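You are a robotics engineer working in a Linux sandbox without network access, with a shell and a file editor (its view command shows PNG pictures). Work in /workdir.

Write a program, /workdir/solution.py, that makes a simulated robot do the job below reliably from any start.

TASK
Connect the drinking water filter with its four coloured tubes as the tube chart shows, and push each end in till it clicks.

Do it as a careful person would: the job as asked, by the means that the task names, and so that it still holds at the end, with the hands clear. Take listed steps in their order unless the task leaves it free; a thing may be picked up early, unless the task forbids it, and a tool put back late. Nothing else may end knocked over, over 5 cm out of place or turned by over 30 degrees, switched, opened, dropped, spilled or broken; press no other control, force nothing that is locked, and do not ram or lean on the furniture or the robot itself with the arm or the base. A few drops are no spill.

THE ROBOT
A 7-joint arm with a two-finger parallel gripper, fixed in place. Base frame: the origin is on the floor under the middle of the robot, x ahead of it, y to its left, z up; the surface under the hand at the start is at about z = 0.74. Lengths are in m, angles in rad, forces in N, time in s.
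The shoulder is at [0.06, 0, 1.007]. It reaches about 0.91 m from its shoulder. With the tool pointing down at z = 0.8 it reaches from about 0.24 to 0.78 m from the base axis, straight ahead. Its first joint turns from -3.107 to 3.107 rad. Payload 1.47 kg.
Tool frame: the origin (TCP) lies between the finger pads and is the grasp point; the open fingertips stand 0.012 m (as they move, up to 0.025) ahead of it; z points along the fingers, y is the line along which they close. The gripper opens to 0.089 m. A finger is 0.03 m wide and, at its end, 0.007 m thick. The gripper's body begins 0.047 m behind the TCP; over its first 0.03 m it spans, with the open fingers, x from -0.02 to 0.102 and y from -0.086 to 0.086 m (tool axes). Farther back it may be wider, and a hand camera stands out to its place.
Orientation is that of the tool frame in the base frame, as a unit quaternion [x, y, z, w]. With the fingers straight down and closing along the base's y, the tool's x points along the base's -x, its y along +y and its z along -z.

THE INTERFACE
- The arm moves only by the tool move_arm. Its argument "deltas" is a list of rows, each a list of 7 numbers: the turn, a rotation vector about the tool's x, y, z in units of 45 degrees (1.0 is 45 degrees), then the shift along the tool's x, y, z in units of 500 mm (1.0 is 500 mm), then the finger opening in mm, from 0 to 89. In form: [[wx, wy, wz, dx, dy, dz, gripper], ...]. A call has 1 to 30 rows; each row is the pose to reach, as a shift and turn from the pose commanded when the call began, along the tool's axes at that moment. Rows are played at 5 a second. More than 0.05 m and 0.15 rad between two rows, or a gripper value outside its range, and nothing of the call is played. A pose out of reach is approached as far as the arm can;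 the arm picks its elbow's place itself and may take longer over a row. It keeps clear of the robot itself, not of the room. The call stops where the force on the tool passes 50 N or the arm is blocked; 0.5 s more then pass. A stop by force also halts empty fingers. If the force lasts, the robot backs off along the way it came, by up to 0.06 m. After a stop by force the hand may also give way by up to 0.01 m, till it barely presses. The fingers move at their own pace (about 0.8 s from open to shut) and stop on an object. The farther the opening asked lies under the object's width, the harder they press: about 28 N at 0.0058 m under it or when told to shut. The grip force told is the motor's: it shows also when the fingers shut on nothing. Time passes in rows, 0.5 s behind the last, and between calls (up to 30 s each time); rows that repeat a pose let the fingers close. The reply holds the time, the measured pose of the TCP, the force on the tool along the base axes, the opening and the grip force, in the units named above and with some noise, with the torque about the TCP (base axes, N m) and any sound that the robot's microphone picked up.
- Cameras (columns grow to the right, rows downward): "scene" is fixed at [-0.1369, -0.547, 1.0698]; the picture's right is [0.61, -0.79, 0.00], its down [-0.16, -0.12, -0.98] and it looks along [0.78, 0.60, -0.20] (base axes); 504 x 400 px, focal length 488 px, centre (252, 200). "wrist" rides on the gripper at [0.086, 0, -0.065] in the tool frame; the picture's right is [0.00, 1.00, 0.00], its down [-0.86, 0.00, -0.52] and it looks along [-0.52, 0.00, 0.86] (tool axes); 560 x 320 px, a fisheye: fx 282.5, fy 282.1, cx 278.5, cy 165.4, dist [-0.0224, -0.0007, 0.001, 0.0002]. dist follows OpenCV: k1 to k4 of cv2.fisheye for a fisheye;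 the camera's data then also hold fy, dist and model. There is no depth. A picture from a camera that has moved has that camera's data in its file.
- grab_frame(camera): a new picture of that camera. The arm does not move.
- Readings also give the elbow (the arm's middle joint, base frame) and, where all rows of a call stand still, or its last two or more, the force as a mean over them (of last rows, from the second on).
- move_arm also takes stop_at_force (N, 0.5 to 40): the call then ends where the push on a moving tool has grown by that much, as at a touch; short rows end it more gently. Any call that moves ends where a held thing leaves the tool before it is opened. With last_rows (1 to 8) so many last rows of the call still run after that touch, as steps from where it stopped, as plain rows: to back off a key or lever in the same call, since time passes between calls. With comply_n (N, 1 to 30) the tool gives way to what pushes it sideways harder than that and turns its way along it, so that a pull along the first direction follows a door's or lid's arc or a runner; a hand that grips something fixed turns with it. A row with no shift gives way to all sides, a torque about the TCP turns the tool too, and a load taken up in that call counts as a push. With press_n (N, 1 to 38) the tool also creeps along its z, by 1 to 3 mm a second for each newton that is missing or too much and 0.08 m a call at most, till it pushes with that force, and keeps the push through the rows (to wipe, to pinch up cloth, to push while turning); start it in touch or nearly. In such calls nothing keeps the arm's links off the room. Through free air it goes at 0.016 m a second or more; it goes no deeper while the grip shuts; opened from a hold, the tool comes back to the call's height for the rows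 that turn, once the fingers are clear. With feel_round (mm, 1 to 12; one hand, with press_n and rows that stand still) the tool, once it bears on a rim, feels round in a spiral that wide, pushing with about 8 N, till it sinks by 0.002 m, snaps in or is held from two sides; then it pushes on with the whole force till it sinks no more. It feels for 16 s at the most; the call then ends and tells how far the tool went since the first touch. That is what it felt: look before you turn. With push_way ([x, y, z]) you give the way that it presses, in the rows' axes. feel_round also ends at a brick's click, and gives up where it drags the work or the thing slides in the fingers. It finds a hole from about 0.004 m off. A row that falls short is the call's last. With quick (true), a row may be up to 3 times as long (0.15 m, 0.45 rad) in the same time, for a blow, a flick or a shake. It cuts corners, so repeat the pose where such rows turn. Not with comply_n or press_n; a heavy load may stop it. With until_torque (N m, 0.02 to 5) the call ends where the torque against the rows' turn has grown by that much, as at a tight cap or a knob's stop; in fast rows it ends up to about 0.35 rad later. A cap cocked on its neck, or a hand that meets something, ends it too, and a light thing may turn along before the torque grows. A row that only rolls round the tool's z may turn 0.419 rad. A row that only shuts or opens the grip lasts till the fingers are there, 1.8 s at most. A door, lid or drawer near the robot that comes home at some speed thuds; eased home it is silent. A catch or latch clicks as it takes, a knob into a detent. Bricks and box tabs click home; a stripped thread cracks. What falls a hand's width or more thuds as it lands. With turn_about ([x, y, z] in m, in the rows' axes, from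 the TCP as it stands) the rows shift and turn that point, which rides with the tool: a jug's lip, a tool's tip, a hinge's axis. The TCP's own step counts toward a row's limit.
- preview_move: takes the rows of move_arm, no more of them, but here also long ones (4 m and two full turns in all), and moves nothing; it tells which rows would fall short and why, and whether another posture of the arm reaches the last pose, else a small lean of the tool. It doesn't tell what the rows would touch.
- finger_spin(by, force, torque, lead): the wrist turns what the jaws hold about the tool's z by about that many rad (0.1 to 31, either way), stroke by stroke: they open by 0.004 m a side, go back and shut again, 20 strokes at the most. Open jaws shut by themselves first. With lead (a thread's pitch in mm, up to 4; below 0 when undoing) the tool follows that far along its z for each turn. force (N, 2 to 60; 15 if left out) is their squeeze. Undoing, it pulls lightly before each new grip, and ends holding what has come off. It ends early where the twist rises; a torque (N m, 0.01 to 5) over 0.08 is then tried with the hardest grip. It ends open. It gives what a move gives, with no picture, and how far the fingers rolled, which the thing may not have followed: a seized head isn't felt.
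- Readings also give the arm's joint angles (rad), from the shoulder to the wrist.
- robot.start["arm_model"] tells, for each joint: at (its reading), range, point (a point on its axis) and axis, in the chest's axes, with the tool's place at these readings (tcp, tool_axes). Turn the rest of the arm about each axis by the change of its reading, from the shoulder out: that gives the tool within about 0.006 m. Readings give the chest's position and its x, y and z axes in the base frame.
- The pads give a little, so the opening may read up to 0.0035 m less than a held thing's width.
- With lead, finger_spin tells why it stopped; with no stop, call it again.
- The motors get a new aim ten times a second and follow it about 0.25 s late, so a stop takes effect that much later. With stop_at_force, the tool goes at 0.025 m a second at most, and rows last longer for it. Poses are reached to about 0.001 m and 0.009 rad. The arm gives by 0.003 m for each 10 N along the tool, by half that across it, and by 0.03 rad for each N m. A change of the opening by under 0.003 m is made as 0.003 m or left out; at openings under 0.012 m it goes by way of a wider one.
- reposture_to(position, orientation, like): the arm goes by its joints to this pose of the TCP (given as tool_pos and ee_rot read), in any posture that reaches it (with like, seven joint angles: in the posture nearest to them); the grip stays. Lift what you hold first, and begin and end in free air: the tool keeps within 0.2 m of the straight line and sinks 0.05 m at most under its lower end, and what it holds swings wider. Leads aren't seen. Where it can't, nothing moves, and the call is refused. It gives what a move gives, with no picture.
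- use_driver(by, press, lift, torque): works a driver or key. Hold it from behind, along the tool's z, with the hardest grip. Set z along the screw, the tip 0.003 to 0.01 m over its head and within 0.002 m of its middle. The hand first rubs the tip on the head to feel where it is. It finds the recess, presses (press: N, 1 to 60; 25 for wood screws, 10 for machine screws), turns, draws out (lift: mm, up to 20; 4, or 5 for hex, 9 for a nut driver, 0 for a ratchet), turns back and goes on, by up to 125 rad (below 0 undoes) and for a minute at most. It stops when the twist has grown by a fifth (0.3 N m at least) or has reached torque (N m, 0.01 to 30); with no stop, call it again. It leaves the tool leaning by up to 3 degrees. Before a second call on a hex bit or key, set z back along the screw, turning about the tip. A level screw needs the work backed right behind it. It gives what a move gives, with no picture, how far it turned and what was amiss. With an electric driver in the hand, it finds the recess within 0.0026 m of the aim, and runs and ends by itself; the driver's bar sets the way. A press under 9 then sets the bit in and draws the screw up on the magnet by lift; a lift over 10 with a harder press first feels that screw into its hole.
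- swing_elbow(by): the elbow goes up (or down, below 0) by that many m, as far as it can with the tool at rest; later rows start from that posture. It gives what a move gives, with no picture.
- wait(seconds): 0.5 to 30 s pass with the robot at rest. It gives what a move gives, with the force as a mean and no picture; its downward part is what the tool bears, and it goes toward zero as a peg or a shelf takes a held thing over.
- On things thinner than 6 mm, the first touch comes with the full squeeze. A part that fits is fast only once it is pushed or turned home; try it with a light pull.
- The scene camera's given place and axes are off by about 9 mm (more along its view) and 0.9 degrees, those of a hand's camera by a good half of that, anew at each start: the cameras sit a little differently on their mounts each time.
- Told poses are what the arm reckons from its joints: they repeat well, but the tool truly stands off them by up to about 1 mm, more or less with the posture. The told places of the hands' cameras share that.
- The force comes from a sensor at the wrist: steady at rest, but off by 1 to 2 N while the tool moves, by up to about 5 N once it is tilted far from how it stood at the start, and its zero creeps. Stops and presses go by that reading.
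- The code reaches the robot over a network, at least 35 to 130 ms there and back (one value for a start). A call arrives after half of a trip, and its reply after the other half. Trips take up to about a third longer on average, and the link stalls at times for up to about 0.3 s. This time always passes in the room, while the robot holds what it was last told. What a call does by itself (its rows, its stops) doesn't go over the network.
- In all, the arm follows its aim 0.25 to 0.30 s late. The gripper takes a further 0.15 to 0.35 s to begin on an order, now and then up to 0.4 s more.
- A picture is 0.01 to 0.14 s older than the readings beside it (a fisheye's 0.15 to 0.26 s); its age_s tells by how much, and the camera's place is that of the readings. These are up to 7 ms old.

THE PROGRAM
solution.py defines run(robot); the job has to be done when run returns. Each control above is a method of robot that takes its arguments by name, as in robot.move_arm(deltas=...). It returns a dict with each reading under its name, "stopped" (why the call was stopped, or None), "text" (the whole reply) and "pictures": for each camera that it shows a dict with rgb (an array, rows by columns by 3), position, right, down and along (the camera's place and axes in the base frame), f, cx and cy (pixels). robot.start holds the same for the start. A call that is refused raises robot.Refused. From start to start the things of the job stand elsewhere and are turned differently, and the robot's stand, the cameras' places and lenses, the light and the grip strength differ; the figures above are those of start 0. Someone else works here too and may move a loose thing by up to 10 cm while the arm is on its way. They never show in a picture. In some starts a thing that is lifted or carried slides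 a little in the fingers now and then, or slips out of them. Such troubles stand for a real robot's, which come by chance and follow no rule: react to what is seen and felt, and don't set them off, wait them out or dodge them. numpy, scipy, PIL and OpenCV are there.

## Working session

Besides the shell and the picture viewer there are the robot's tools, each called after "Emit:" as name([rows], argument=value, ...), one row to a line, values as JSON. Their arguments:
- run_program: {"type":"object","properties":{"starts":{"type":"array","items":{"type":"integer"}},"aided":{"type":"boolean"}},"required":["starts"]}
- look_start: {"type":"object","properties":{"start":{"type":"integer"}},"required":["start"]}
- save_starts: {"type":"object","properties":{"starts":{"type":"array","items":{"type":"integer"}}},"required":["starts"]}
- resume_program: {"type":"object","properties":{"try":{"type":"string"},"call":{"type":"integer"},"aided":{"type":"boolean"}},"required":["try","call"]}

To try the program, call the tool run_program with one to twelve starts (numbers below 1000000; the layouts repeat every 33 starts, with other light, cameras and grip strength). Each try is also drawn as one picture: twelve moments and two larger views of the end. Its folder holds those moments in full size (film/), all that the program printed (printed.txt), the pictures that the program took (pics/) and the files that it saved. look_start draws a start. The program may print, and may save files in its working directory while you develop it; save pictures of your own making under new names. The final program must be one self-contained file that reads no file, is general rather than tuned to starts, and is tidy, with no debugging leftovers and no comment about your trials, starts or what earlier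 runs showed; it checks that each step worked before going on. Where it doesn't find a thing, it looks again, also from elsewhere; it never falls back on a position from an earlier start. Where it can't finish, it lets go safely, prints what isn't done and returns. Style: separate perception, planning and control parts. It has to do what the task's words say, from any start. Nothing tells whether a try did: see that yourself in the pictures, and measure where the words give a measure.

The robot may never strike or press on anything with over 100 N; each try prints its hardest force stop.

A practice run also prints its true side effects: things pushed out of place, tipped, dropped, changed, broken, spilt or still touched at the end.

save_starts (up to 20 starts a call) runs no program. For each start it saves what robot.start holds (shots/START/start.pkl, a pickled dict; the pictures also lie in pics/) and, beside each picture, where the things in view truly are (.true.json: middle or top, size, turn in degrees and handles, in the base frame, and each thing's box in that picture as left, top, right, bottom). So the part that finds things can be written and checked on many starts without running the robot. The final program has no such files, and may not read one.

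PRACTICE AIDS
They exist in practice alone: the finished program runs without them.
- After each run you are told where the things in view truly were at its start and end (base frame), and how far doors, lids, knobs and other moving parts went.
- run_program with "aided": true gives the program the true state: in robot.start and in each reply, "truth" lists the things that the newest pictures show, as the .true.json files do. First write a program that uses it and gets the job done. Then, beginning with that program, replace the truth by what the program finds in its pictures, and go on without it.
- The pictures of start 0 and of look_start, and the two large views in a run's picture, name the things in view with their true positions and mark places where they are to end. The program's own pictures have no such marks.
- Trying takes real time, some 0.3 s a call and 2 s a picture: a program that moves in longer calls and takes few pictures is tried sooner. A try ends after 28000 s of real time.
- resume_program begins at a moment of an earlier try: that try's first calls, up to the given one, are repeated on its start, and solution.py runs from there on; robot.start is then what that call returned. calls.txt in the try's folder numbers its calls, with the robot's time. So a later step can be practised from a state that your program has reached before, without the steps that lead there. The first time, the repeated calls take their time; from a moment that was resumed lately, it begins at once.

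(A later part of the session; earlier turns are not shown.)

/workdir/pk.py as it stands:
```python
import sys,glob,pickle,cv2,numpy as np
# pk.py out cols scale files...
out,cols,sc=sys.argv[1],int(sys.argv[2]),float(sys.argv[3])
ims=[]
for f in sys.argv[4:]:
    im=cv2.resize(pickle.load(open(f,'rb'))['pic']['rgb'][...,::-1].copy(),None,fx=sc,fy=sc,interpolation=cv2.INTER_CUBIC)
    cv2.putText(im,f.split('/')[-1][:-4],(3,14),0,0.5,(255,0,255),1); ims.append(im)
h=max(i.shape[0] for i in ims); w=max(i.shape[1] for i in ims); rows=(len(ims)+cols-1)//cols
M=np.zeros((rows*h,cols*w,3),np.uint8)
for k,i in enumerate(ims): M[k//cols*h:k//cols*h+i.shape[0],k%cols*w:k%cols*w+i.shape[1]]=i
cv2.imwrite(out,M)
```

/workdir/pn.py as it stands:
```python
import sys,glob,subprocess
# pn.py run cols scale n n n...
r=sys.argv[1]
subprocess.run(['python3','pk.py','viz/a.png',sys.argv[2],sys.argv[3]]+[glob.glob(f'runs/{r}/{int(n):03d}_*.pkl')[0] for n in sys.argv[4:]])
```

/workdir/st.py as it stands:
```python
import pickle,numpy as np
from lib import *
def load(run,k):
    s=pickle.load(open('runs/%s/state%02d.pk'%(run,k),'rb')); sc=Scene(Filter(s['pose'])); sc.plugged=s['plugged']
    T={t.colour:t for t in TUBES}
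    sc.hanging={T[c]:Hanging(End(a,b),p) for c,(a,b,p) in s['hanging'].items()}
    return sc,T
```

```bash
cd /workdir && cat src/i_plan.py
```

```text
Grasp = namedtuple("Grasp", "cost end hold side pose approach")
Swing = namedtuple("Swing", "cost grasp around azimuth wide", defaults=[0.0])
AZIMUTHS = np.radians(np.arange(-225, 226, 7.5))


def through(start, *goals):
    """Evenly spaced poses, all in reach, from a start through some goals."""
    poses = [pose.in_reach() for a, b in zip((start,) + goals, goals) if a.distance(b) > 1e-6 for pose in a.towards(b)]
    return poses[:-1] + [goals[-1]]


def plan_route(start, goal, room):
    """Poses that lead to a goal. Near tubes the hand only goes along its fingers or up and down, so as not to hook one.

    It stands about upright for wide turns, as the wrist may flip over otherwise.
    """
    most = 0.25 if abs(goal.angles[0] - start.angles[0]) > 0.6 else np.pi
    solid, soft = room.gaps([start, goal])
    solid_margin, soft_margin = np.minimum(solid.min(0) - 0.001, 0.03), np.minimum(soft.min(0) - 0.001, 0.035)
    best_cost, best = np.inf, None
    for height, leave, arrive in itertools.product((0.0, 0.88, 0.96, 1.03, STATION_Z), (0.0, 0.07), (0.0, 0.07)):
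        near = start.backed(leave), goal.backed(arrive)
        raised = [pose.shifted(UP * max(height - pose.position[2], 0)).levelled(most) for pose in near]
        path = through(start, near[0], *raised, near[1], goal)
        if len(path) < best_cost:
            solid, soft = room.gaps(path)
            crossing = room.gaps([raised[0].in_reach()] + through(*raised))[1].min()
            cost = (len(path) + 5000 * max((solid_margin - solid).max(), 0)
                    + 1500 * (max((soft_margin - soft).max(), 0) + max(0.03 - crossing, 0)))
            best_cost, best = min((best_cost, best), (cost, path), key=lambda option: option[0])
    return best


def plan_views(target, start, room, tilt, avoid=()):
    """Two poses that see a target from different ways, `tilt` off the vertical if they can."""
    poses = [viewpoint(target, distance, azimuth, t) for azimuth in AZIMUTHS[::2]
             for t in np.radians([-10, 5, 20, 35, 50, 62]) for distance in (0.19, 0.23, 0.28, 0.33)]
    poses = [pose for pose in poses if pose.strain() < 0.9]
    if len(poses) < 2:
        return []
    offsets = np.array([pose.at(CAMERA_AT) - target for pose in poses])
    sights = unit(offsets)
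    lines = target + sights[:, None] * np.linspace(0.02, 0.19, 20)[:, None]
    solid, soft = (gaps.min(1) for gaps in room.gaps(poses))
    cost = (3 * np.clip(1 - room.solid(lines).min(1) / 0.012, 0, 1) + 6 * np.clip(1 - soft / 0.045, 0, 2)
            + np.where((solid < 0.02) | (soft < 0.015), np.inf, 0) + 2 * (np.arccos(sights[:, 2]) - tilt) ** 2
            + 8 * np.linalg.norm(offsets, axis=1) + 0.5 * np.array([pose.strain() for pose in poses]))
    for sight in avoid:
        cost += 2 * np.clip((sights @ sight - 0.85) / 0.15, 0, 1)
    angles = np.array([pose.angles for pose in poses])
    parallax = np.arccos(np.clip(sights @ sights.T, -1, 1))
    total = (cost + 0.15 * np.abs(angles - start.angles).sum(1))[:, None] + cost + 6 * np.clip(0.75 - parallax, 0, 1)
    total += 0.3 * np.abs(angles[:, None] - angles).sum(-1)
    first, second = np.unravel_index(total.argmin(), total.shape)
    return [poses[first], poses[second]] if np.isfinite(total.min()) else []


def loop_views(target, start, room):
    """Three poses, far off and far apart, that show all of a half-connected tube."""
    poses = [viewpoint(target, distance, azimuth, tilt) for azimuth in AZIMUTHS[::3]
             for distance, tilt in ((0.35, 0.05), (0.35, 0.35), (0.35, 0.65), (0.41, 0.65))]
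    poses = [pose for pose, solid, soft in zip(poses, *room.gaps(poses)) if pose.strain() < 0.9 and min(solid.min(), soft.min()) > 0.04]
    triples = np.array(list(itertools.combinations(range(len(poses)), 3)), int).reshape(-1, 3)
    if not len(triples):
        return []
    a, b, c = unit([pose.at(CAMERA_AT) - target for pose in poses])[triples.T]
    first, _, last = np.array([pose.angles[0] for pose in poses])[triples.T]
    travel = last - first + np.minimum(np.abs(first - start.angles[0]), np.abs(last - start.angles[0]))
    best = triples[np.argmax(np.minimum(np.linalg.norm(np.cross(b - a, c - a), axis=1), 0.55) - 0.03 * travel)]
    poses = [poses[i] for i in best]
    return poses if abs(poses[0].angles[0] - start.angles[0]) < abs(poses[2].angles[0] - start.angles[0]) else poses[::-1]


def side_entry(goal, room):
    """For a goal at which the hand touches a tube: a pose beside it from which the tube is nudged aside, or None."""
    across = heading(azimuth_of(goal.frame[:, 1]))
    entries = [goal.shifted(across * offset) for offset in (0.0, 0.025, -0.025, 0.045, -0.045, 0.065, -0.065)]
    solid, soft = room.gaps(entries)
    halfway = room.gaps([goal.towards(entry, 0.035)[0] for entry in entries])[0]
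    usable = (np.minimum(solid, halfway).min(1) > 0.006) & np.isfinite([entry.strain() for entry in entries])
    best = np.argmax(np.where(usable, np.minimum(soft.min(1), 0.008), -np.inf))
    return entries[best] if best and soft[0].min() < 0.002 else None


def grasps_of(end, room, choices, failed=(), steps=36):
    """All ways to take an end that the hand has room and reach for, the best first; those like a failed pose last."""
    top = unit(np.cross(np.cross(end.axis, UP + [1e-4, 0, 0]), end.axis))
    sides = [turn(end.axis * angle) @ top for angle in np.arange(steps) * 2 * np.pi / steps]
    options = []
    for (hold, cost), side in itertools.product(choices, sides):
        if (hold.axis[2] * end.axis + hold.back[2] * side)[2] > -0.45:
            continue
        pose = hold.on(end, side)
        approach = unit(UP * (1 - abs(end.axis[2])) - pose.frame[:, 2] * abs(end.axis[2]))
        cost += abs(pose.angles[2]) + max(pose.strain(), pose.shifted(approach * APPROACH).strain())
        cost += sum(3 * np.exp(-np.sum((other.frame - pose.frame) ** 2) / 0.3) for other in failed
                    if np.linalg.norm(other.position - pose.position) < 0.03)
        if np.isfinite(cost):
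            options.append(Grasp(cost, end, hold, side, pose, approach))
    if not options:
        return []
    poses = [option.pose.shifted(option.approach * d) for option in options for d in (0.0, 0.018, APPROACH)]
    tight = room.tightness(poses).reshape(-1, 3).max(1)
    return sorted((option._replace(cost=option.cost + t) for option, t in zip(options, tight) if np.isfinite(t)),
                  key=lambda option: option.cost)


def insertion_costs(hold, top, room):
    """For each of AZIMUTHS: how hard it is to push a held end into the port at `top` from there and to leave."""
    poses = [hold.upright(top, azimuth) for azimuth in AZIMUTHS]
    away = [pose.backed(0.06) for pose in poses]
    strain = [max(pose.strain(), other.strain(), pose.shifted(UP * 0.04).strain()) for pose, other in zip(poses, away)]
    return strain + np.maximum(room.tightness(poses, -0.004), room.tightness(away))


def swings(grasp, plug, top, costs):
    """Ways to bring a second end over to a port, round either side of the plug.

    The tube has to lead away from the hand all the way, or it winds round it, and should twist little.
    """
    def winding(angle):
        return np.clip((np.abs(angle - np.pi) - 1.6) / 0.5, 0, None) ** 2

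    begin = azimuth_of(grasp.end.middle - plug.middle)
    short_way = wrap(azimuth_of(top - plug.shoulder) - begin)
    hand_turn = AZIMUTHS - grasp.pose.angles[0]
    lead = (begin + np.pi - grasp.pose.angles[0]) % (2 * np.pi)
    for around in (short_way, short_way - np.sign(short_way) * 2 * np.pi):
        total = (grasp.cost + costs + winding(lead) + winding(lead + around - hand_turn)
                 + 0.1 * (2 * around - hand_turn) ** 2 + 0.15 * np.abs(hand_turn) + 0.2 * abs(around))
        yield Swing(total.min(), grasp, around, AZIMUTHS[total.argmin()])


def plan_second(hanging, plug, top, room, failed=(), rough=False, known=None):
    """The best grasp of a half-connected tube's free end with its swing over to a port, or None."""
    known = {} if known is None else known
    choices, steps, tries = (SECOND_HOLDS[3:6:2], 18, 8) if rough else (SECOND_HOLDS, 36, 40)
    options = []
    for grasp in grasps_of(hanging.end, room.adding(tubes=[hanging.course]), choices, failed, steps):
        key = tuple(grasp.hold.shoulder)
        if key not in known:
            known[key] = insertion_costs(grasp.hold, top, room)
        options += [swing for swing in swings(grasp, plug, top, known[key]) if np.isfinite(swing.cost)]
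    folded = not rough and hanging.end.axis[2] > -0.8 and np.linalg.norm(top - plug.shoulder) > 0.2
    best = None
    for swing in sorted(options, key=lambda swing: swing.cost)[:tries]:
        if best and swing.cost >= best.cost:
            break
        for wide, extra in ((0.19, 0.0), (0.16, 0.5), (0.0, 2.5)) if folded else ((0.0, 0.0),):
            cost = swing.cost + extra + swing_cost(swing._replace(wide=wide), plug, top, room)
            if not best or cost < best.cost:
                best = swing._replace(cost=cost, wide=wide)
    return best


def swing_cost(swing, plug, top, room):
    """How much a swing brushes other tubes; a wide one, which begins low, may also meet the filter or strain the arm."""
    hold, start = swing.grasp.hold, swing.grasp.pose
    path = through(start, *swing_path(hold, start, plug, top, swing))[2:]
    solid, soft = room.gaps(path)
    cost = np.clip(1 - soft.min(1) / 0.008, 0, 3).sum()
    if swing.wide:
        ends = np.array([pose.at([hold.shoulder + hold.axis * along for along in (-0.02, 0.0, STEM_LENGTH)]) for pose in path])
        cost += 1000 * max(0.012 - min(solid.min(), room.solid(ends).min() - 0.005), 0) + min(max(pose.strain() for pose in path), 1)
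    return cost


def good_enough(tube, swing, changes):
    """Whether to go for a second end as it hangs. A long tube tends to spring back when it is rearranged."""
    swing_limit, grasp_limit = (14, 18) if tube.splay else (6, 6)
    return max(swing.cost - swing.grasp.cost - swing_limit, swing.grasp.cost - grasp_limit) < 5 * changes


def swing_path(hold, start, plug, top, swing):
    """Poses that take a second end round its plug and over a port, keeping the tube off the hand.

    A wide swing first draws a folded tube out, as it would coil if its end were raised next to the plug.
    """
    around, azimuth = swing.around, swing.azimuth
    begin = hold.end(start).middle - plug.shoulder
    radius, span = max(np.linalg.norm(begin[:2]), 0.055, swing.wide), np.linalg.norm(top - plug.shoulder)
    arc = np.sign(around) * max(abs(around) - 0.8 * np.arccos(min(radius / span, 1)), 0)
    points = [radius * heading(azimuth_of(begin) + angle) for angle in np.linspace(0, arc, 2 + int(abs(arc) / 0.2))]
    points = np.concatenate([points, np.linspace(points[-1], top - plug.shoulder, 13)[1:]])
    progress = np.cumsum([0, *np.linalg.norm(np.diff(points, axis=0), axis=1)])
    turned = np.unwrap(np.arctan2(points[:, 1], points[:, 0]))
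    turned -= turned[0]
    azimuths = start.angles[0] + turned + (azimuth - start.angles[0] - turned[-1]) * progress / progress[-1]
    azimuths = np.clip(azimuths, *sorted((start.angles[0], azimuth)))
    low = hold.end(start).shoulder[2] + 0.03 - top[2] - SWING_HEIGHT
    parts = np.clip(progress / 0.15, 0, 1) if swing.wide else np.ones(len(points))
    poses = [start.shifted(UP * 0.02)]
    for point, angle, part in zip(plug.shoulder + points[:-1] + UP * SWING_HEIGHT, azimuths, parts):
        beyond = max(np.cos(angle - azimuth_of(point - SHOULDER)), 0)
        tilts = part * np.array([-hold.lean + beyond * (hold.lean + 0.1), 0.0]) + (1 - part) * start.angles[1:]
        poses.append(Pose.holding(hold.shoulder, point + UP * low * (1 - part), [angle, *tilts]).in_reach())
    return poses + [Pose.holding(hold.shoulder, top + UP * SWING_HEIGHT, [azimuth, HOVER_PITCH])]


def expected_hanging(tube, top, azimuth, room):
    """How a tube comes to rest when one end is plugged in and the other hangs towards an azimuth.

    A free end that is set down beyond the board stays at the board's edge.
    """
    for aside in tube.aside + tube.splay * np.linspace(0, 0.8, 15):
        shoulder = top + aside * heading(azimuth) - UP * tube.drop
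        if room.floor(shoulder - 0.01 * heading(azimuth)) == room.filter.table_z:
            break
    shoulder[2] = max(shoulder[2], room.floor(shoulder) + STEM_LENGTH)
    end = End(shoulder, -UP + (6 * (aside - tube.aside) - 0.2) * heading(azimuth))
    return Hanging(end, hanging_tube(tube, End(top, -UP), end))


def hanging_azimuth(tube, hand_azimuth, side):
    """A free end hangs on the tool's +y or -y side, a little away from the hand."""
    return hand_azimuth - side * np.radians(115 if tube.splay else 103)


def landing_pose(tube, hold, top, azimuth, side):
    """The pose beside a port from which a first end goes over to it, drawing the free end along the table."""
    return hold.upright(top + tube.splay * heading(hanging_azimuth(tube, azimuth, side)) + UP * 0.03, azimuth)


class FirstPlanner:
    """Chooses the port and the hand's azimuth for a tube's first end, so that its second end is easy to fetch."""

    def __init__(self, tube, room):
        self.tube, self.room, self.later = tube, room, {}
        self.ways = np.radians(np.arange(0, 360, 15))
        for port, other in (tube.ports, tube.ports[::-1]):
            plug, known = End(room.filter.port(port), -UP), {}
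            costs = np.array([self._rate(plug, way, room.filter.port(other), known) for way in self.ways])
            self.later[port] = 0.5 * costs + 0.25 * (np.roll(costs, 1) + np.roll(costs, -1))

    def _rate(self, plug, way, top, known):
        hanging = expected_hanging(self.tube, plug.shoulder, way, self.room)
        spread = np.linalg.norm((hanging.end.shoulder - plug.shoulder)[:2]) - self.tube.aside
        lane = hanging.end.middle + np.linspace(-0.6 * spread - 0.08 * self.tube.splay, 0.35 * self.tube.splay, 8)[:, None] * heading(way)
        gap = self.room.solid(np.concatenate([lane + UP * 0.012, lane + UP * 0.04])).min() - SLEEVE_RADIUS
        if gap < 0.004 or self.room.solid(hanging.course[hanging.course[:, 2] > plug.shoulder[2] + 0.06]).min() < 0.002:
            return 30.0
        plan = plan_second(hanging, plug, top, self.room.adding([plug]), rough=True, known=known)
        return 20.0 if plan is None else min(plan.cost, 20.0) + 2 * max(1 - gap / 0.02, 0) + 25 * spread

    def second_cost(self, port, way):
        """How hard the second end is to fetch when the tube hangs this way from a port."""
        return np.interp(way, self.ways, self.later[port], period=2 * np.pi)

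    def best(self, hold, side):
        """(cost, port, azimuth) for a held end whose tube hangs to this side."""
        plans = []
        for port in self.tube.ports:
            top = self.room.filter.port(port)
            landings = [landing_pose(self.tube, hold, top, azimuth, side) for azimuth in AZIMUTHS]
            costs = (np.maximum(insertion_costs(hold, top, self.room), self.room.tightness(landings) + [pose.strain() for pose in landings])
                     + self.second_cost(port, hanging_azimuth(self.tube, AZIMUTHS, side)))
            plans.append((costs.min(), port, AZIMUTHS[costs.argmin()]))
        return min(plans)


def plan_lay_down(tube, start, room, ways):
    """Where to lay a held tube in front of the filter, its stem pointing one of some ways along it: first and last shoulder."""
    plans = []
    for x, y, way in itertools.product((-0.295, -0.27, -0.245, -0.22), np.arange(-0.2, 0.21, 0.05), ways):
        first, last = room.filter.to_base([[x, y - way * 0.2, LYING_HEIGHT], [x, y, LYING_HEIGHT]])
        gaps = np.minimum(room.soft(np.linspace(first, last, 11)), 0.08)
        strain = max(hold.on(End(last, last - first), UP).strain() for hold in (EASY_HOLD, Hold.centred(1.5, 0.011)))
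        cost = (-100 * gaps[-4:].min() - 20 * gaps.min() + np.linalg.norm((first - start.position)[:2]) + 2 * abs(y)
                + (10 + 300 * tube.splay) * x + 4 * min(strain, 5))
        plans.append((cost, first, last))
    return min(plans, key=lambda plan: plan[0])[1:]


def trailing_side(grasp, ends, lying):
    """Whether the rest of a loose tube lies on the +y (1) or the -y (-1) side of the hand that takes one end."""
    others = [end.middle for end in ends if end is not grasp.end]
    rest = others[0] if others else lying.mean(0) if len(lying) else grasp.end.middle
    return 1 if (rest - grasp.end.middle) @ grasp.pose.frame[:, 1] >= 0 else -1


def plan_first(ends, lying, room, planner, failed):
    """The best grasp for plugging a loose tube in, as (cost, grasp, side the tube will hang on), or None."""
    plans, known = [], {}
    for end in ends:
        for grasp in grasps_of(end, room.adding([other for other in ends if other is not end]), FIRST_HOLDS, failed)[:40]:
            side = trailing_side(grasp, ends, lying)
            key = (side, *grasp.hold.shoulder)
            if key not in known:
                known[key] = planner.best(grasp.hold, side)[0]
            plans.append((grasp.cost + known[key] + 5 * (1 - end.match), grasp, side))
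    return min(plans, key=lambda plan: plan[0], default=None)


def plan_move(ends, lying, room, planner, failed):
    """The best grasp for just moving a tube, by the end that is better to plug in first, or None."""
    later = {side: min(planner.best(EASY_HOLD, side)[0], 12) for side in (1, -1)}
    grasps = [grasp for end in ends
              for grasp in grasps_of(end, room.adding([other for other in ends if other is not end]), MOVING_HOLDS, failed)[:1]]
    return min(grasps, default=None,
               key=lambda grasp: grasp.cost + 5 * (1 - grasp.end.match) + 0.4 * later[trailing_side(grasp, ends, lying)])


def plan_piece(points, room, failed):
    """The best grasp of a lying tube between its ends, rather far from its middle, or None."""
    level = np.column_stack([points[:, :2], np.full(len(points), room.filter.table_z + LYING_HEIGHT)])
    grasps = [grasp._replace(cost=grasp.cost + 30 * max(0.06 - np.linalg.norm(piece.middle - level.mean(0)), 0))
              for piece in straight_pieces(level) for grasp in grasps_of(piece, room, PIECE_HOLDS, failed, 1)]
    return min(grasps, key=lambda grasp: grasp.cost, default=None)


def leg_grasps(hanging, plug, room, failed):
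    """Grasps for moving a half-connected tube: by its free end, or else by the tube near it."""
    end, course = hanging
    grasps = grasps_of(end, room.adding(tubes=[course]), MOVING_HOLDS + SECOND_HOLDS, failed)[:12]
    free_leg = distances_along(course, end.middle) < distances_along(course, plug.middle)
    for piece in straight_pieces(course[free_leg & (np.linalg.norm(course - end.middle, axis=1) < 0.11)]):
        rest = course[np.linalg.norm(course - piece.middle, axis=1) > 0.025]
        grasps += [grasp._replace(cost=grasp.cost + 4 + 25 * np.linalg.norm(piece.middle - end.middle))
                   for grasp in grasps_of(piece, room.adding([end], [rest]), LEG_HOLDS, failed, 18)[:6]]
    return grasps


def shift_path(start, plug, angle, shift):
    """Poses that lift what is held over the ports, take it round a plug and set it down `shift` farther."""
    poses = [start.turned(UP * angle * part, plug.shoulder).shifted(shift * [part, part, 0] + UP * 0.085) for part in (0.0, 0.5, 1.0)]
    return through(start, *[pose.in_reach() for pose in poses], poses[-1].shifted(UP * (shift[2] - 0.085)))


def plan_shift(hanging, plug, later, room, failed):
    """How to set a free end on the open table where it is easy to fetch, as (grasp, angle round the plug, shift), or None."""
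    end, moves = hanging.end, []
    offset = (end.middle - plug.shoulder) * [1, 1, 0]
    sink = room.filter.table_z + 0.004 - min(end.shoulder[2] + STEM_LENGTH * end.axis[2], end.middle[2] - LYING_HEIGHT)
    for radius, angle in itertools.product((0.11, 0.14, 0.17), np.radians(np.arange(-90, 91, 15))):
        way = azimuth_of(offset) + angle
        distance = np.linalg.norm(radius * heading(way) - offset)
        if distance > 0.03 and room.floor(plug.shoulder + (radius - 0.04) * heading(way)) == room.filter.table_z:
            moves.append((later(way) + 40 * distance, angle, (radius - np.linalg.norm(offset)) * heading(way) + UP * sink))
    options = [(grasp.cost + cost, grasp, angle, shift)
               for grasp in leg_grasps(hanging, plug, room, failed) for cost, angle, shift in moves]
    best_cost, best = 35.0, None
    for cost, grasp, angle, shift in sorted(options, key=lambda option: option[0])[:400]:
        if cost >= best_cost:
            break
        path = shift_path(grasp.pose, plug, angle, shift)
        solid, soft = room.gaps(path[2:-1])
        cost += max(pose.strain() for pose in path) + 2 * np.clip(1 - soft.min() / 0.008, 0, 3)
        if solid.min() > 0.005 and cost < best_cost:
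            best_cost, best = cost, (grasp, angle, shift)
    print(" shift", round(best_cost, 1), best and (round(best[0].cost, 1), (best[0].end.middle - end.middle).round(3), np.degrees(best[0].pose.angles).round(), round(np.degrees(best[1])), best[2].round(3)))  #DBG
    return best


def plan_swivel(hanging, plug, way, later, room):
    """How to turn a plug in its port for its tube to hang a better way: the hand's azimuths before and after, or None."""
    taking = insertion_costs(EASY_HOLD, plug.shoulder, room.adding([hanging.end], [hanging.course]))
    turning = insertion_costs(EASY_HOLD, plug.shoulder, room)
    plans = [(np.inf, None)]
    for sense in (1, -1):
        for steps in range(1, 17):
            angle = sense * steps * (AZIMUTHS[1] - AZIMUTHS[0])
            passing = plug.shoulder + turn(UP * angle) @ (hanging.end.middle - plug.shoulder)
            if room.solid(np.append(passing[:2], max(passing[2], room.filter.table_z + 0.03))) < 0.004:
                break
            for first in range(max(0, -sense * steps), len(AZIMUTHS) - max(0, sense * steps)):
                cost = taking[first] + turning[first + sense * np.arange(steps + 1)].max() + later(way + angle)
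                plans.append((cost + 3 * np.exp(-(angle / 0.45) ** 2) + 0.3 * abs(angle), (AZIMUTHS[first], AZIMUTHS[first] + angle)))
    return min(plans, key=lambda plan: plan[0])[1]


def inspection_views(room, side):
    """Poses that show the plugs at one end of the filter, as close as the tubes allow."""
    target, views = room.filter.to_base([0.0, side * 0.14, PORT_HEIGHT + 0.01]), []
    for azimuth in room.filter.pose[3] + side * np.radians([145, 115, 80]):
        poses = [viewpoint(target, distance, azimuth, tilt).in_reach() for distance in (0.25, 0.29, 0.33) for tilt in (0.85, 0.7)]
        views += [pose for pose, gaps in zip(poses, room.gaps(poses)[1]) if gaps.min() > 0.025][:1]
    return views


def drag_path(start, course, room):
    """Poses that draw a tube away from the chart, which it could pick up otherwise; none if it lies clear of it."""
    x, y, _ = room.filter.to_local(course).T
    under = x[np.abs(y) < 0.36].max(initial=0.0) - 0.115
    if under < 0:
        return []
    outwards = np.sign(room.filter.to_local(start.position)[1])
    paths = [through(start, start.shifted(UP * height), start.shifted(room.filter.axes @ [-length, outwards * aside * length, height]).in_reach())
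             for length in [min(under + 0.06, 0.2)] for height in (0.04, 0.07, 0.1) for aside in (0.4, 0.0)]
    return next((path for path in paths if room.gaps(path[1:])[0].min() > 0.015), paths[-1])


def lift_path(hold, start, over, pitch):
    """Poses that raise a held end over a point, level the hand and bring it to a pitch."""
    first = start.shifted(UP * 0.025).in_reach()
    last = Pose.holding(hold.shoulder, over, [start.angles[0], pitch]).in_reach().unwound(start.angles[0])
    return through(start, first, last)


def carry_path(hold, start, goal, filter_):
    """Poses that take a hanging tube from one place to another, round the front of the filter."""
    begin, end = (filter_.to_local(hold.end(pose).shoulder) for pose in (start, goal))
    corners = [begin, [end[0], end[1], begin[2]]]
    if begin[1] * end[1] < 0:
        corners[1:1] = [[min(x, -0.16), y, begin[2]] for x, y in ((begin[0], 0.12 * np.sign(begin[1])), (end[0], 0.12 * np.sign(end[1])))]
    corners = filter_.to_base(corners)
    progress = np.cumsum([0, *np.linalg.norm(np.diff(corners, axis=0), axis=1)]) + 1e-6
    poses = [Pose.holding(hold.shoulder, corner, start.angles + (goal.angles - start.angles) * part)
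             for corner, part in zip(corners, progress / progress[-1])]
    return through(start, *[pose.unwound(pose.angles[0]) for pose in poses], goal)


def station_over(pose):
    """An easy pose high over another."""
    bearing = pose.bearing()
    place = SHOULDER + heading(bearing) * np.clip(np.linalg.norm((pose.position - SHOULDER)[:2]), 0.36, 0.46)
    return Pose([place[0], place[1], STATION_Z], [pose.angles[0], 0.0]).unwound(pose.angles[0])


class HoleSearch:
    """Odds for where a port's hole is from the place aimed at. A held end shifts mainly along the hand, not across it."""

    def __init__(self):
        self.offsets = np.mgrid[-0.014:0.0141:0.0005, -0.005:0.0051:0.0005].reshape(2, -1).T
        self.odds = sum(weight * np.exp(-np.sum((self.offsets / spread) ** 2, axis=1) / 2)
                        for weight, spread in ((1.0, (0.0015, 0.0008)), (0.1, (0.006, 0.001)), (0.005, (0.006, 0.003))))
        self.catches = cdist(self.offsets, self.offsets) < 0.0014

    def best(self):
        return self.offsets[np.argmax(self.catches @ self.odds)]

    def missed(self, offset, depth):
        """Take in a touch that went `depth` past the rim: on the rim, in the hole's chamfer, or (infinite) beside the port."""
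        distances = np.linalg.norm(self.offsets - offset, axis=1) * 1000
        if depth < 0.0007:
            self.odds *= np.interp(distances, (1.0, 2.8, 9.5, 12.5), (0.1, 1.0, 1.0, 0.02))
        elif np.isfinite(depth):
            self.odds *= np.interp(distances, (0.5, 1.3, 2.5, 3.7, 9.5, 11.0), (0.25, 1.0, 1.0, 0.02, 0.02, 0.2))
        else:
            self.odds *= np.interp(distances, (8.0, 11.0), (0.01, 1.0))


def straight_push(aim, stem, force, moment, extra):
    """The next aim of a push on a stem: it yields to what would jam the stem, and presses down by `extra` more.

    The loaded arm bends up and outwards, which is made up for in advance.
    """
    out, reach = heading(aim.bearing()), np.linalg.norm((aim.position - SHOULDER)[:2])
    bending = 0.03 * np.cross(stem - aim.position, UP) - 0.0016 * reach * np.cross(UP, out)
    shift = 0.00045 * force * [1, 1, 0] - extra * (0.00026 * out + 0.00135 * reach * UP)
    tilt = 0.04 * np.sign(moment) * np.maximum(np.abs(moment) - 0.03, 0) * [1, 1, 0] - extra * bending
    return aim.turned(tilt, stem).shifted(shift)
```

```bash
cd /workdir && python lg.py 035_start88 435 1000 | grep -v '^ t=' | cut -c1-170 | grep -v -E 'push|  h \[|touch|pic ' | head -120
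```

```text
 END found5 yellow m0.74 [0.7601 0.1111 0.7736] az+90 25 tilt 106.1 err [-0.1 0.8 0.1] true yaw -147.0 tilt 107
 retraced 773
 cost None
 STATE 5 call None
 rearrange way 24 later 25.7
 shift 20.8 ((13.9), ([-0.032, -0.046, -0.004]), ([33., 3., -37.]), 45, ([-0.004, -0.008, -0.018]))
 reposture
 traced 3 229
 END found2 yellow m0.66 [0.7517 0.1105 0.7586] az+90 41 tilt 94.3 err [-0.8 -1.4 1.2] true yaw -137.0 tilt 90
 END found4 yellow m0.68 [0.7524 0.1121 0.7592] az+90 42 tilt 95.7 err [-0.2 0. 1.7] true yaw -137.0 tilt 90
 END found4 yellow m0.71 [0.7523 0.1119 0.7603] az+90 42 tilt 97.3 err [-0.3 -0.1 2.6] true yaw -137.0 tilt 90
 retraced 888
 cost None
 STATE 6 call None
 rearrange way 30 later 23.4
 shift 35.0 None
 swivel [-135. -82.5]
 traced 3 1113
 END found2 yellow m0.68 [0.7392 0.1292 0.7604] az+90 -61 tilt 111.5 err [-6.5 -3.4 8.4] true yaw -127.0 tilt 95
 END found2 yellow m0.69 [0.7543 0.1335 0.7533] az+90 50 tilt 100.7 err [0.3 2. 2.3] true yaw -127.0 tilt 95
 retraced 855
 cost None
 STATE 7 call None
The yellow tube: its free end does not hang well enough to be taken.
search 0.57 [0.609 -0.055 0.817 -0.052]
 follow [(([0.61 , -0.054, 0.817, -0.043]), 6), (([0.61 , -0.054, 0.817, -0.043]), 6)]
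 STATE 8 call None
 traced 3 1184
 END found5 yellow m0.66 [0.754 0.1332 0.751] az+90 48 tilt 94.5 err [0.1 1.8 0.6] true yaw -127.0 tilt 95
The yellow tube: its free end was not found.
search 0.53 [0.609 -0.055 0.817 -0.052]
 follow [(([0.61 , -0.054, 0.817, -0.043]), 3), (([0.61 , -0.054, 0.817, -0.043]), 3)]
 STATE 9 call None
 traced 3 1081
The yellow tube: its free end was not found.
search 0.56 [0.609 -0.055 0.817 -0.052]
 follow [(([0.61 , -0.053, 0.817, -0.043]), 6), (([0.61 , -0.053, 0.817, -0.043]), 6)]
 STATE 10 call None
 traced 3 1218
The yellow tube: its free end was not found.
 reposture
search 0.53 [0.609 -0.055 0.817 -0.052]
 follow [(([0.61 , -0.054, 0.817, -0.045]), 3), (([0.61 , -0.054, 0.817, -0.045]), 3)]
 STATE 11 call None
 traced 3 1137
The yellow tube: its free end was not found.
search 0.56 [0.609 -0.055 0.817 -0.052]
 follow [(([0.61 , -0.053, 0.817, -0.043]), 6), (([0.61 , -0.053, 0.817, -0.043]), 6)]
 STATE 12 call None
 END found2 green m0.91 [0.4411 -0.2582 0.7472] az+90 -97 tilt 89.4 err [0.5 0.1 0.3] true yaw -97.0 tilt 90
 END found2 green m0.89 [0.446 -0.2145 0.7469] az+90 -98 tilt 83.7 err [1.3 -0.2 0.5] true yaw -97.0 tilt 89
 plan 4.5 1.8 lean 39 [-187. 51. 0.] 1
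 END take green m0.87 [0.4421 -0.2588 0.7476] az+90 -98 tilt 89.9 err [1.4 -0.5 0.7] true yaw -97.0 tilt 90
 drag 0
 areas [161. 0.]
 first POLISH IN -75 1
 aim 3 [-1. -0.7 0. -0.2] [-0.9 -0.7 0.]
 h [-0.2 0.1 16.3]
 h [0.3 0.2 11.7]
 h [0.3 0.2 11.7]
 h [0.3 0.2 11.7]
 h [0.2 0.6 11.8]
 h [0.2 0.6 11.8]
 h [0.1 0.5 11.]
 h [0.1 0.5 11.]
 h [-0.1 0.5 8.4]
 h [-0.1 0.5 8.4]
 h [0. 0.6 7.2]
 h [0. 0.6 7.2]
 h [-0.1 0.6 7.]
 h [-0.1 0.6 7.]
 h [-0. 0.7 6.1]
 h [-0. 0.7 6.1]
 h [-0.1 0.5 5.6]
 h [-0.1 0.5 5.6]
 h [0.4 0.6 5.3]
 h [0.4 0.6 5.3]
 h [0.4 0.5 1.8]
 plug green 0.8 0.5
 PLUGGED green POLISH IN 1 0.0005
 END plug green m0.00 [0.5425 0.0739 0.8166] az+90 -90 tilt 0.0 err [-0.5 -1.1 -0.] true yaw 18.0 tilt 1
 STATE 13 call None
 reposture
```

```bash
cd /workdir && grep -n -E '^The |PLUGGED|second|first|shift|swivel|^ move|^ plan|cost' runs/035_start76/log.txt | cut -c1-170
```

```text
25: move [(np.float64(1.5), 85, array([197.,   5.,  -0.]), array([0.507, 0.367, 0.769])), None]
50: plan 5.4 1.5 lean 39 [80. 51.  0.] 1
63:   pic 13 plug_first
65: first CARBON IN 180 1
125: PLUGGED yellow CARBON IN 1 0.0005
146: cost (np.float64(1.8), np.float64(0.6))
148: second SEDIMENT OUT 1.8 0.6 lean 32 [154. -35.  -1.] round -140 to -98 wide 0.0
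219: PLUGGED yellow SEDIMENT OUT 1 0.001
228: plan 8.3 3.2 lean 53 [146.  37.   0.] -1
238:   pic 27 plug_first
240: first POLISH IN 98 -1
320: PLUGGED green POLISH IN 1 0.0
340: cost (np.float64(3.3), np.float64(0.9))
342: second CARBON OUT 3.3 0.9 lean 32 [113. -39. -19.] round 73 to 165 wide 0.0
403: PLUGGED green CARBON OUT 1 0.002
413: move [None, (np.float64(1.5), 70, array([28., 20.,  0.]), array([ 0.735, -0.249,  0.771]))]
460: move [None, (np.float64(0.7), 90, array([49., -0.,  0.]), array([0.352, 0.155, 0.768]))]
487: move [None, (np.float64(0.7), 90, array([-115.,   -0.,   -0.]), array([0.336, 0.166, 0.768]))]
500:The red tube: no end lies well enough to be taken.
522: move [None, (np.float64(0.7), 90, array([70., -0.,  0.]), array([0.317, 0.189, 0.768]))]
526:The red tube: something is in the fingers' way.
547: move [None, (np.float64(0.8), 90, array([-106.,   -0.,   -0.]), array([0.306, 0.186, 0.768]))]
571: move [None, (np.float64(1.0), 90, array([-81.,  -0.,  -0.]), array([0.336, 0.169, 0.768]))]
575:The red tube: something is in the fingers' way.
591: plan 11.1 1.6 lean 45 [119.  45.   0.] 1
592: move [(np.float64(1.0), 65, array([119.,  25.,   0.]), array([0.293, 0.293, 0.772])), None]
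614: plan 10.7 1.3 lean 39 [88. 51.  0.] 1
623:   pic 65 plug_first
625: first SUPPLY 165 1
685: PLUGGED red SUPPLY 1 0.0005
703: cost (np.float64(7.5), np.float64(1.5))
706: swivel [157.5 187.5]
729: cost (np.float64(8.5), np.float64(1.8))
731: second SEDIMENT IN 8.5 1.8 lean 45 [117. -31.  -3.] round -112 to 120 wide 0.0
792: PLUGGED red SEDIMENT IN 1 0.0005
802: move [(np.float64(1.3), 105, array([194., -15.,  -0.]), array([0.513, 0.535, 0.771])), None]
824: plan 2.2 1.1 lean 39 [-85.  51.  -0.] -1
833:   pic 87 plug_first
835: first POLISH OUT -150 -1
891: PLUGGED blue POLISH OUT 1 0.001
907: cost (np.float64(0.6), np.float64(0.3))
909: second TAP 0.6 0.3 lean 32 [-91. -42.  -8.] round 28 to -105 wide 0.0
967: PLUGGED blue TAP 1 0.001
```

```bash
cd /workdir && sed -n '404,615p' runs/035_start76/log.txt | grep -v '^   t=' | cut -c1-170
```

```text
 END plug green m0.00 [ 0.6286 -0.0115  0.8168] az+90 -90 tilt 0.0 err [-0.4  1.5 -0.8] true yaw -122.0 tilt 0
 STATE 7 call None
   pic 38 locate
   pic 39 locate
 END found2 red m0.91 [ 0.6558 -0.3353  0.7463] az+90 -42 tilt 89.4 err [ 1.4  1.7 -0.6] true yaw -42.0 tilt 90
 END found2 red m0.90 [ 0.6722 -0.3533  0.7466] az+90 -52 tilt 89.6 err [ 1.4  2.  -0.4] true yaw -52.0 tilt 90
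 move [None, (np.float64(1.5), 70, array([28., 20.,  0.]), array([ 0.735, -0.249,  0.771]))]
 drag 6
  pull 0.58
  pull 0.36
  pull 0.32
  pull 0.71
  pull 0.58
  pull 0.54
  pull 0.49
  pull 0.49
  pull 0.36
  pull 0.38
  pull 0.62
  pull 0.41
 lay [ 0.3588 -0.0369  0.7479] [0.359  0.1631 0.7479]
   reposture
   pic 40 locate
   pic 41 locate
 END found2 red m0.91 [0.2945 0.034  0.7463] az+90 -45 tilt 89.8 err [ 0.3  0.8 -0.7] true yaw -45.0 tilt 90
 END found2 red m0.90 [0.274  0.052  0.7465] az+90 -37 tilt 90.3 err [ 0.2  0.4 -0.5] true yaw -37.0 tilt 90
 move [None, (np.float64(0.7), 90, array([49., -0.,  0.]), array([0.352, 0.155, 0.768]))]
 drag 0
 lay [0.3343 0.3631 0.7479] [0.334  0.1631 0.7479]
   reposture
   pic 42 locate
   pic 43 locate
 END found2 red m0.75 [0.3757 0.305  0.7468] az+90 151 tilt 88.6 err [ 1.   0.3 -0. ] true yaw 153.0 tilt 90
   pic 44 locate
   pic 45 locate
 END found4 red m0.74 [0.3755 0.3045 0.747 ] az+90 151 tilt 88.4 err [ 0.9 -0.2  0.1] true yaw 153.0 tilt 90
 END found3 red m0.70 [0.3863 0.2947 0.7479] az+90 156 tilt 89.8 err [-1.9  0.8  0.9] true yaw 153.0 tilt 90
 move [None, (np.float64(0.7), 90, array([-115.,   -0.,   -0.]), array([0.336, 0.166, 0.768]))]
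 drag 0
 lay [0.3343 0.3631 0.7479] [0.334  0.1631 0.7479]
The red tube: no end lies well enough to be taken.
   pic 46 overviews
search 0.39 [0.627 0.116 0.817 0.   ]
 follow [(array([ 0.629,  0.114,  0.817, -0.001]), 2), (array([ 0.629,  0.114,  0.817, -0.001]), 2)]
 STATE 8 call None
   pic 47 locate
   pic 48 locate
 END found2 red m0.71 [0.3701 0.3102 0.7474] az+90 160 tilt 88.5 err [-1.8  1.1  0.5] true yaw 160.0 tilt 89
 END found2 red m0.71 [0.3563 0.3207 0.747 ] az+90 162 tilt 85.5 err [ 0.7  0.6 -0.6] true yaw 167.0 tilt 88
   pic 49 locate
   pic 50 locate
 END found4 red m0.71 [0.3564 0.3206 0.7472] az+90 163 tilt 87.0 err [ 0.7  0.4 -0.5] true yaw 167.0 tilt 88
 END found3 red m0.71 [0.3701 0.3099 0.7488] az+90 160 tilt 90.9 err [-1.8  0.9  1.7] true yaw 160.0 tilt 89
 move [None, (np.float64(0.7), 90, array([70., -0.,  0.]), array([0.317, 0.189, 0.768]))]
The red tube: something is in the fingers' way.
   pic 51 overviews
search 0.41 [0.627 0.116 0.817 0.   ]
 follow [(array([ 0.629,  0.114,  0.817, -0.003]), 3), (array([ 0.629,  0.114,  0.817, -0.003]), 3)]
 STATE 9 call None
   pic 52 locate
   pic 53 locate
 END found2 red m0.67 [0.3662 0.3186 0.7566] az+90 157 tilt 100.8 err [ 3.  -1.2  8.6] true yaw 161.0 tilt 90
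   pic 54 locate
   pic 55 locate
 END found4 red m0.72 [0.377  0.3083 0.7467] az+90 159 tilt 88.5 err [-0.9  1.3 -0.2] true yaw 157.0 tilt 90
 END found4 red m0.71 [0.3643 0.3191 0.7486] az+90 159 tilt 90.9 err [ 1.3 -0.9  1.5] true yaw 161.0 tilt 90
 move [None, (np.float64(0.8), 90, array([-106.,   -0.,   -0.]), array([0.306, 0.186, 0.768]))]
   reposture
 drag 0
 lay [0.3347 0.3647 0.7479] [0.3342 0.1647 0.7479]
   pic 56 locate
   pic 57 locate
 END found2 red m0.87 [0.3294 0.3162 0.7493] az+90 -175 tilt 96.3 err [-0.1  0.8 -1.3] true yaw 5.0 tilt 96
 END found2 red m0.86 [0.2927 0.3171 0.7474] az+90 -158 tilt 89.2 err [-0.3  1.1 -0.5] true yaw 22.0 tilt 90
 move [None, (np.float64(1.0), 90, array([-81.,  -0.,  -0.]), array([0.336, 0.169, 0.768]))]
The red tube: something is in the fingers' way.
   pic 58 overviews
search 0.4 [0.627 0.116 0.817 0.   ]
 follow [(array([ 0.629,  0.114,  0.817, -0.001]), 2), (array([ 0.629,  0.114,  0.817, -0.001]), 2)]
 STATE 10 call None
   pic 59 locate
   pic 60 locate
 END found2 red m0.89 [0.2818 0.3128 0.747 ] az+90 -151 tilt 88.9 err [-0.6  1.1  0.1] true yaw 28.0 tilt 90
 END found2 red m0.86 [0.3305 0.317  0.7494] az+90 -177 tilt 95.4 err [-0.3  0.6 -1.1] true yaw 4.0 tilt 97
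 plan 11.1 1.6 lean 45 [119.  45.   0.] 1
 move [(np.float64(1.0), 65, array([119.,  25.,   0.]), array([0.293, 0.293, 0.772])), None]
   pic 61 take
 END take red m0.89 [0.2826 0.3122 0.7479] az+90 -151 tilt 89.9 err [0.2 0.5 0.9] true yaw 28.0 tilt 90
 drag 0
 lay [ 0.3588 -0.0361  0.7479] [0.359  0.1639 0.7479]
   pic 62 locate
   pic 63 locate
 END found2 red m0.91 [0.4653 0.0868 0.7515] az+90 118 tilt 99.2 err [0.6 1.3 1.7] true yaw -65.0 tilt 95
 END found2 red m0.91 [0.3614 0.165  0.7475] az+90 178 tilt 90.3 err [ 0.2  0.6 -0.5] true yaw -2.0 tilt 90
 plan 10.7 1.3 lean 39 [88. 51.  0.] 1
```

```bash
cd /workdir && python pn.py 035_start76 3 1.1 38 40 42 44 47 52 56 59 62
```

```text
(no output)
```

View /workdir/viz/a.png

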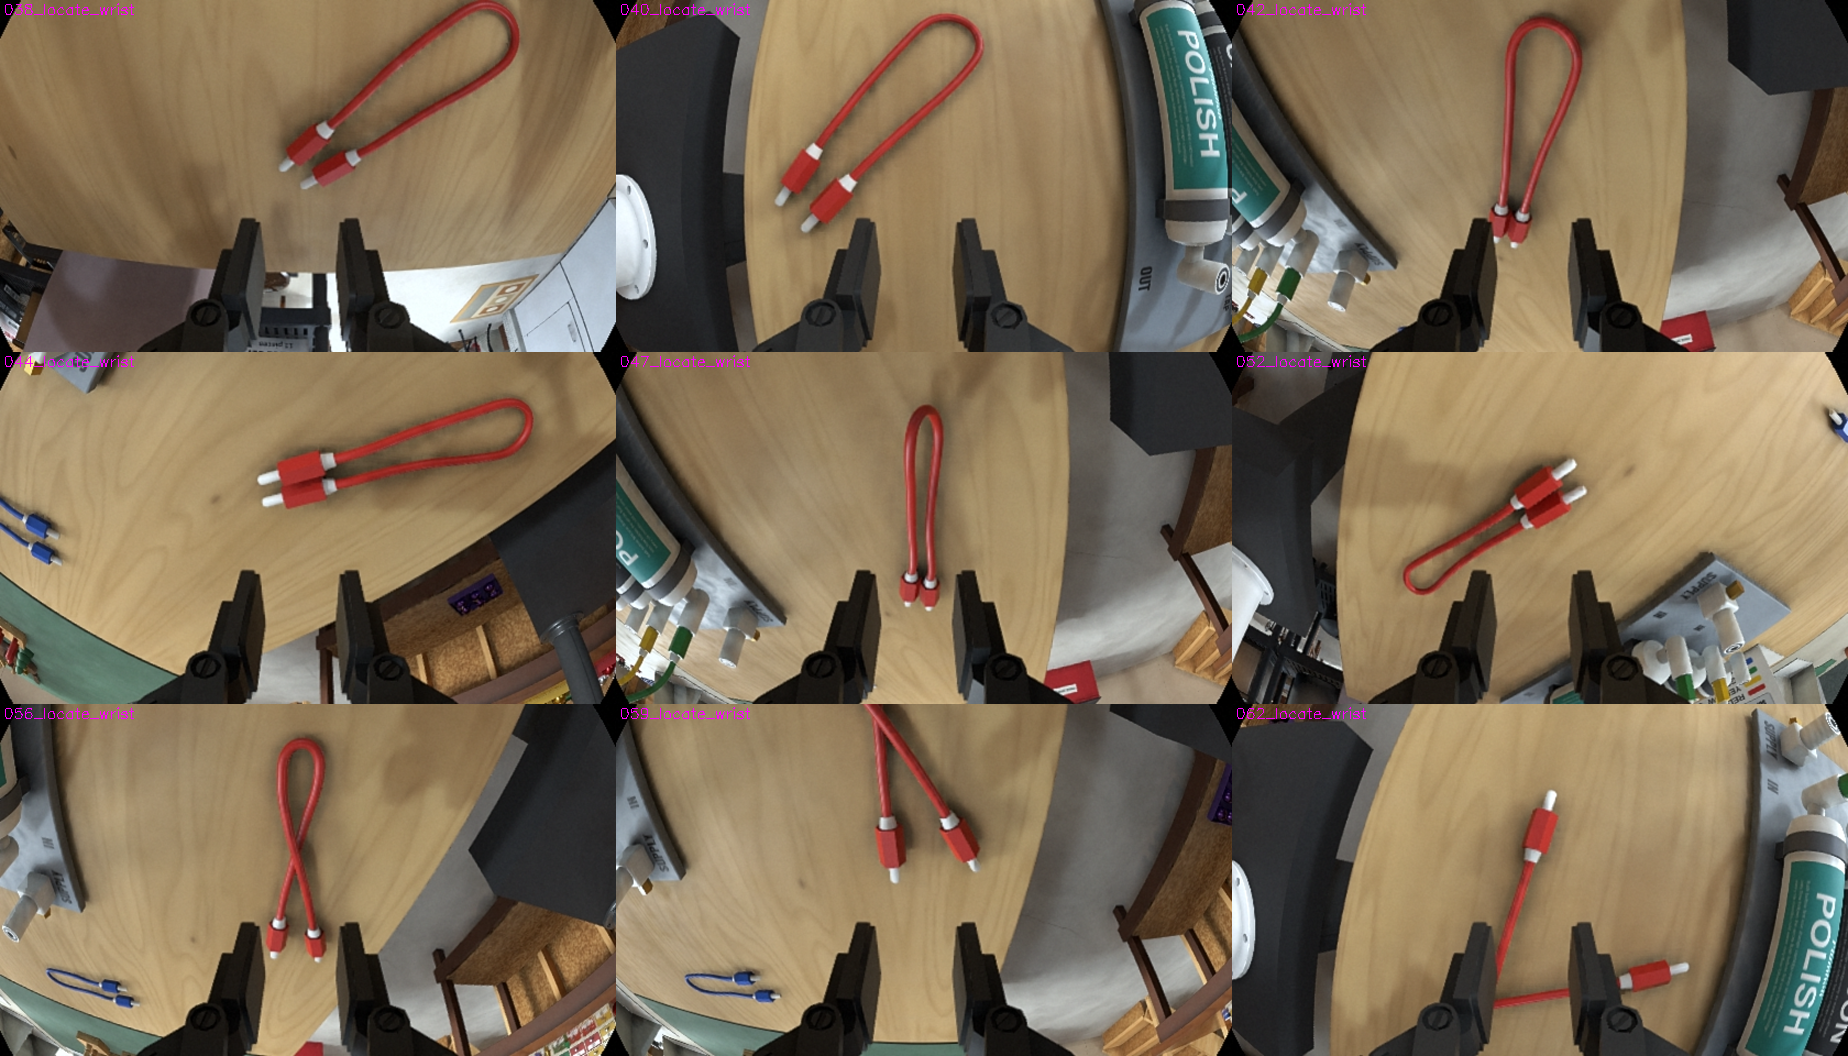

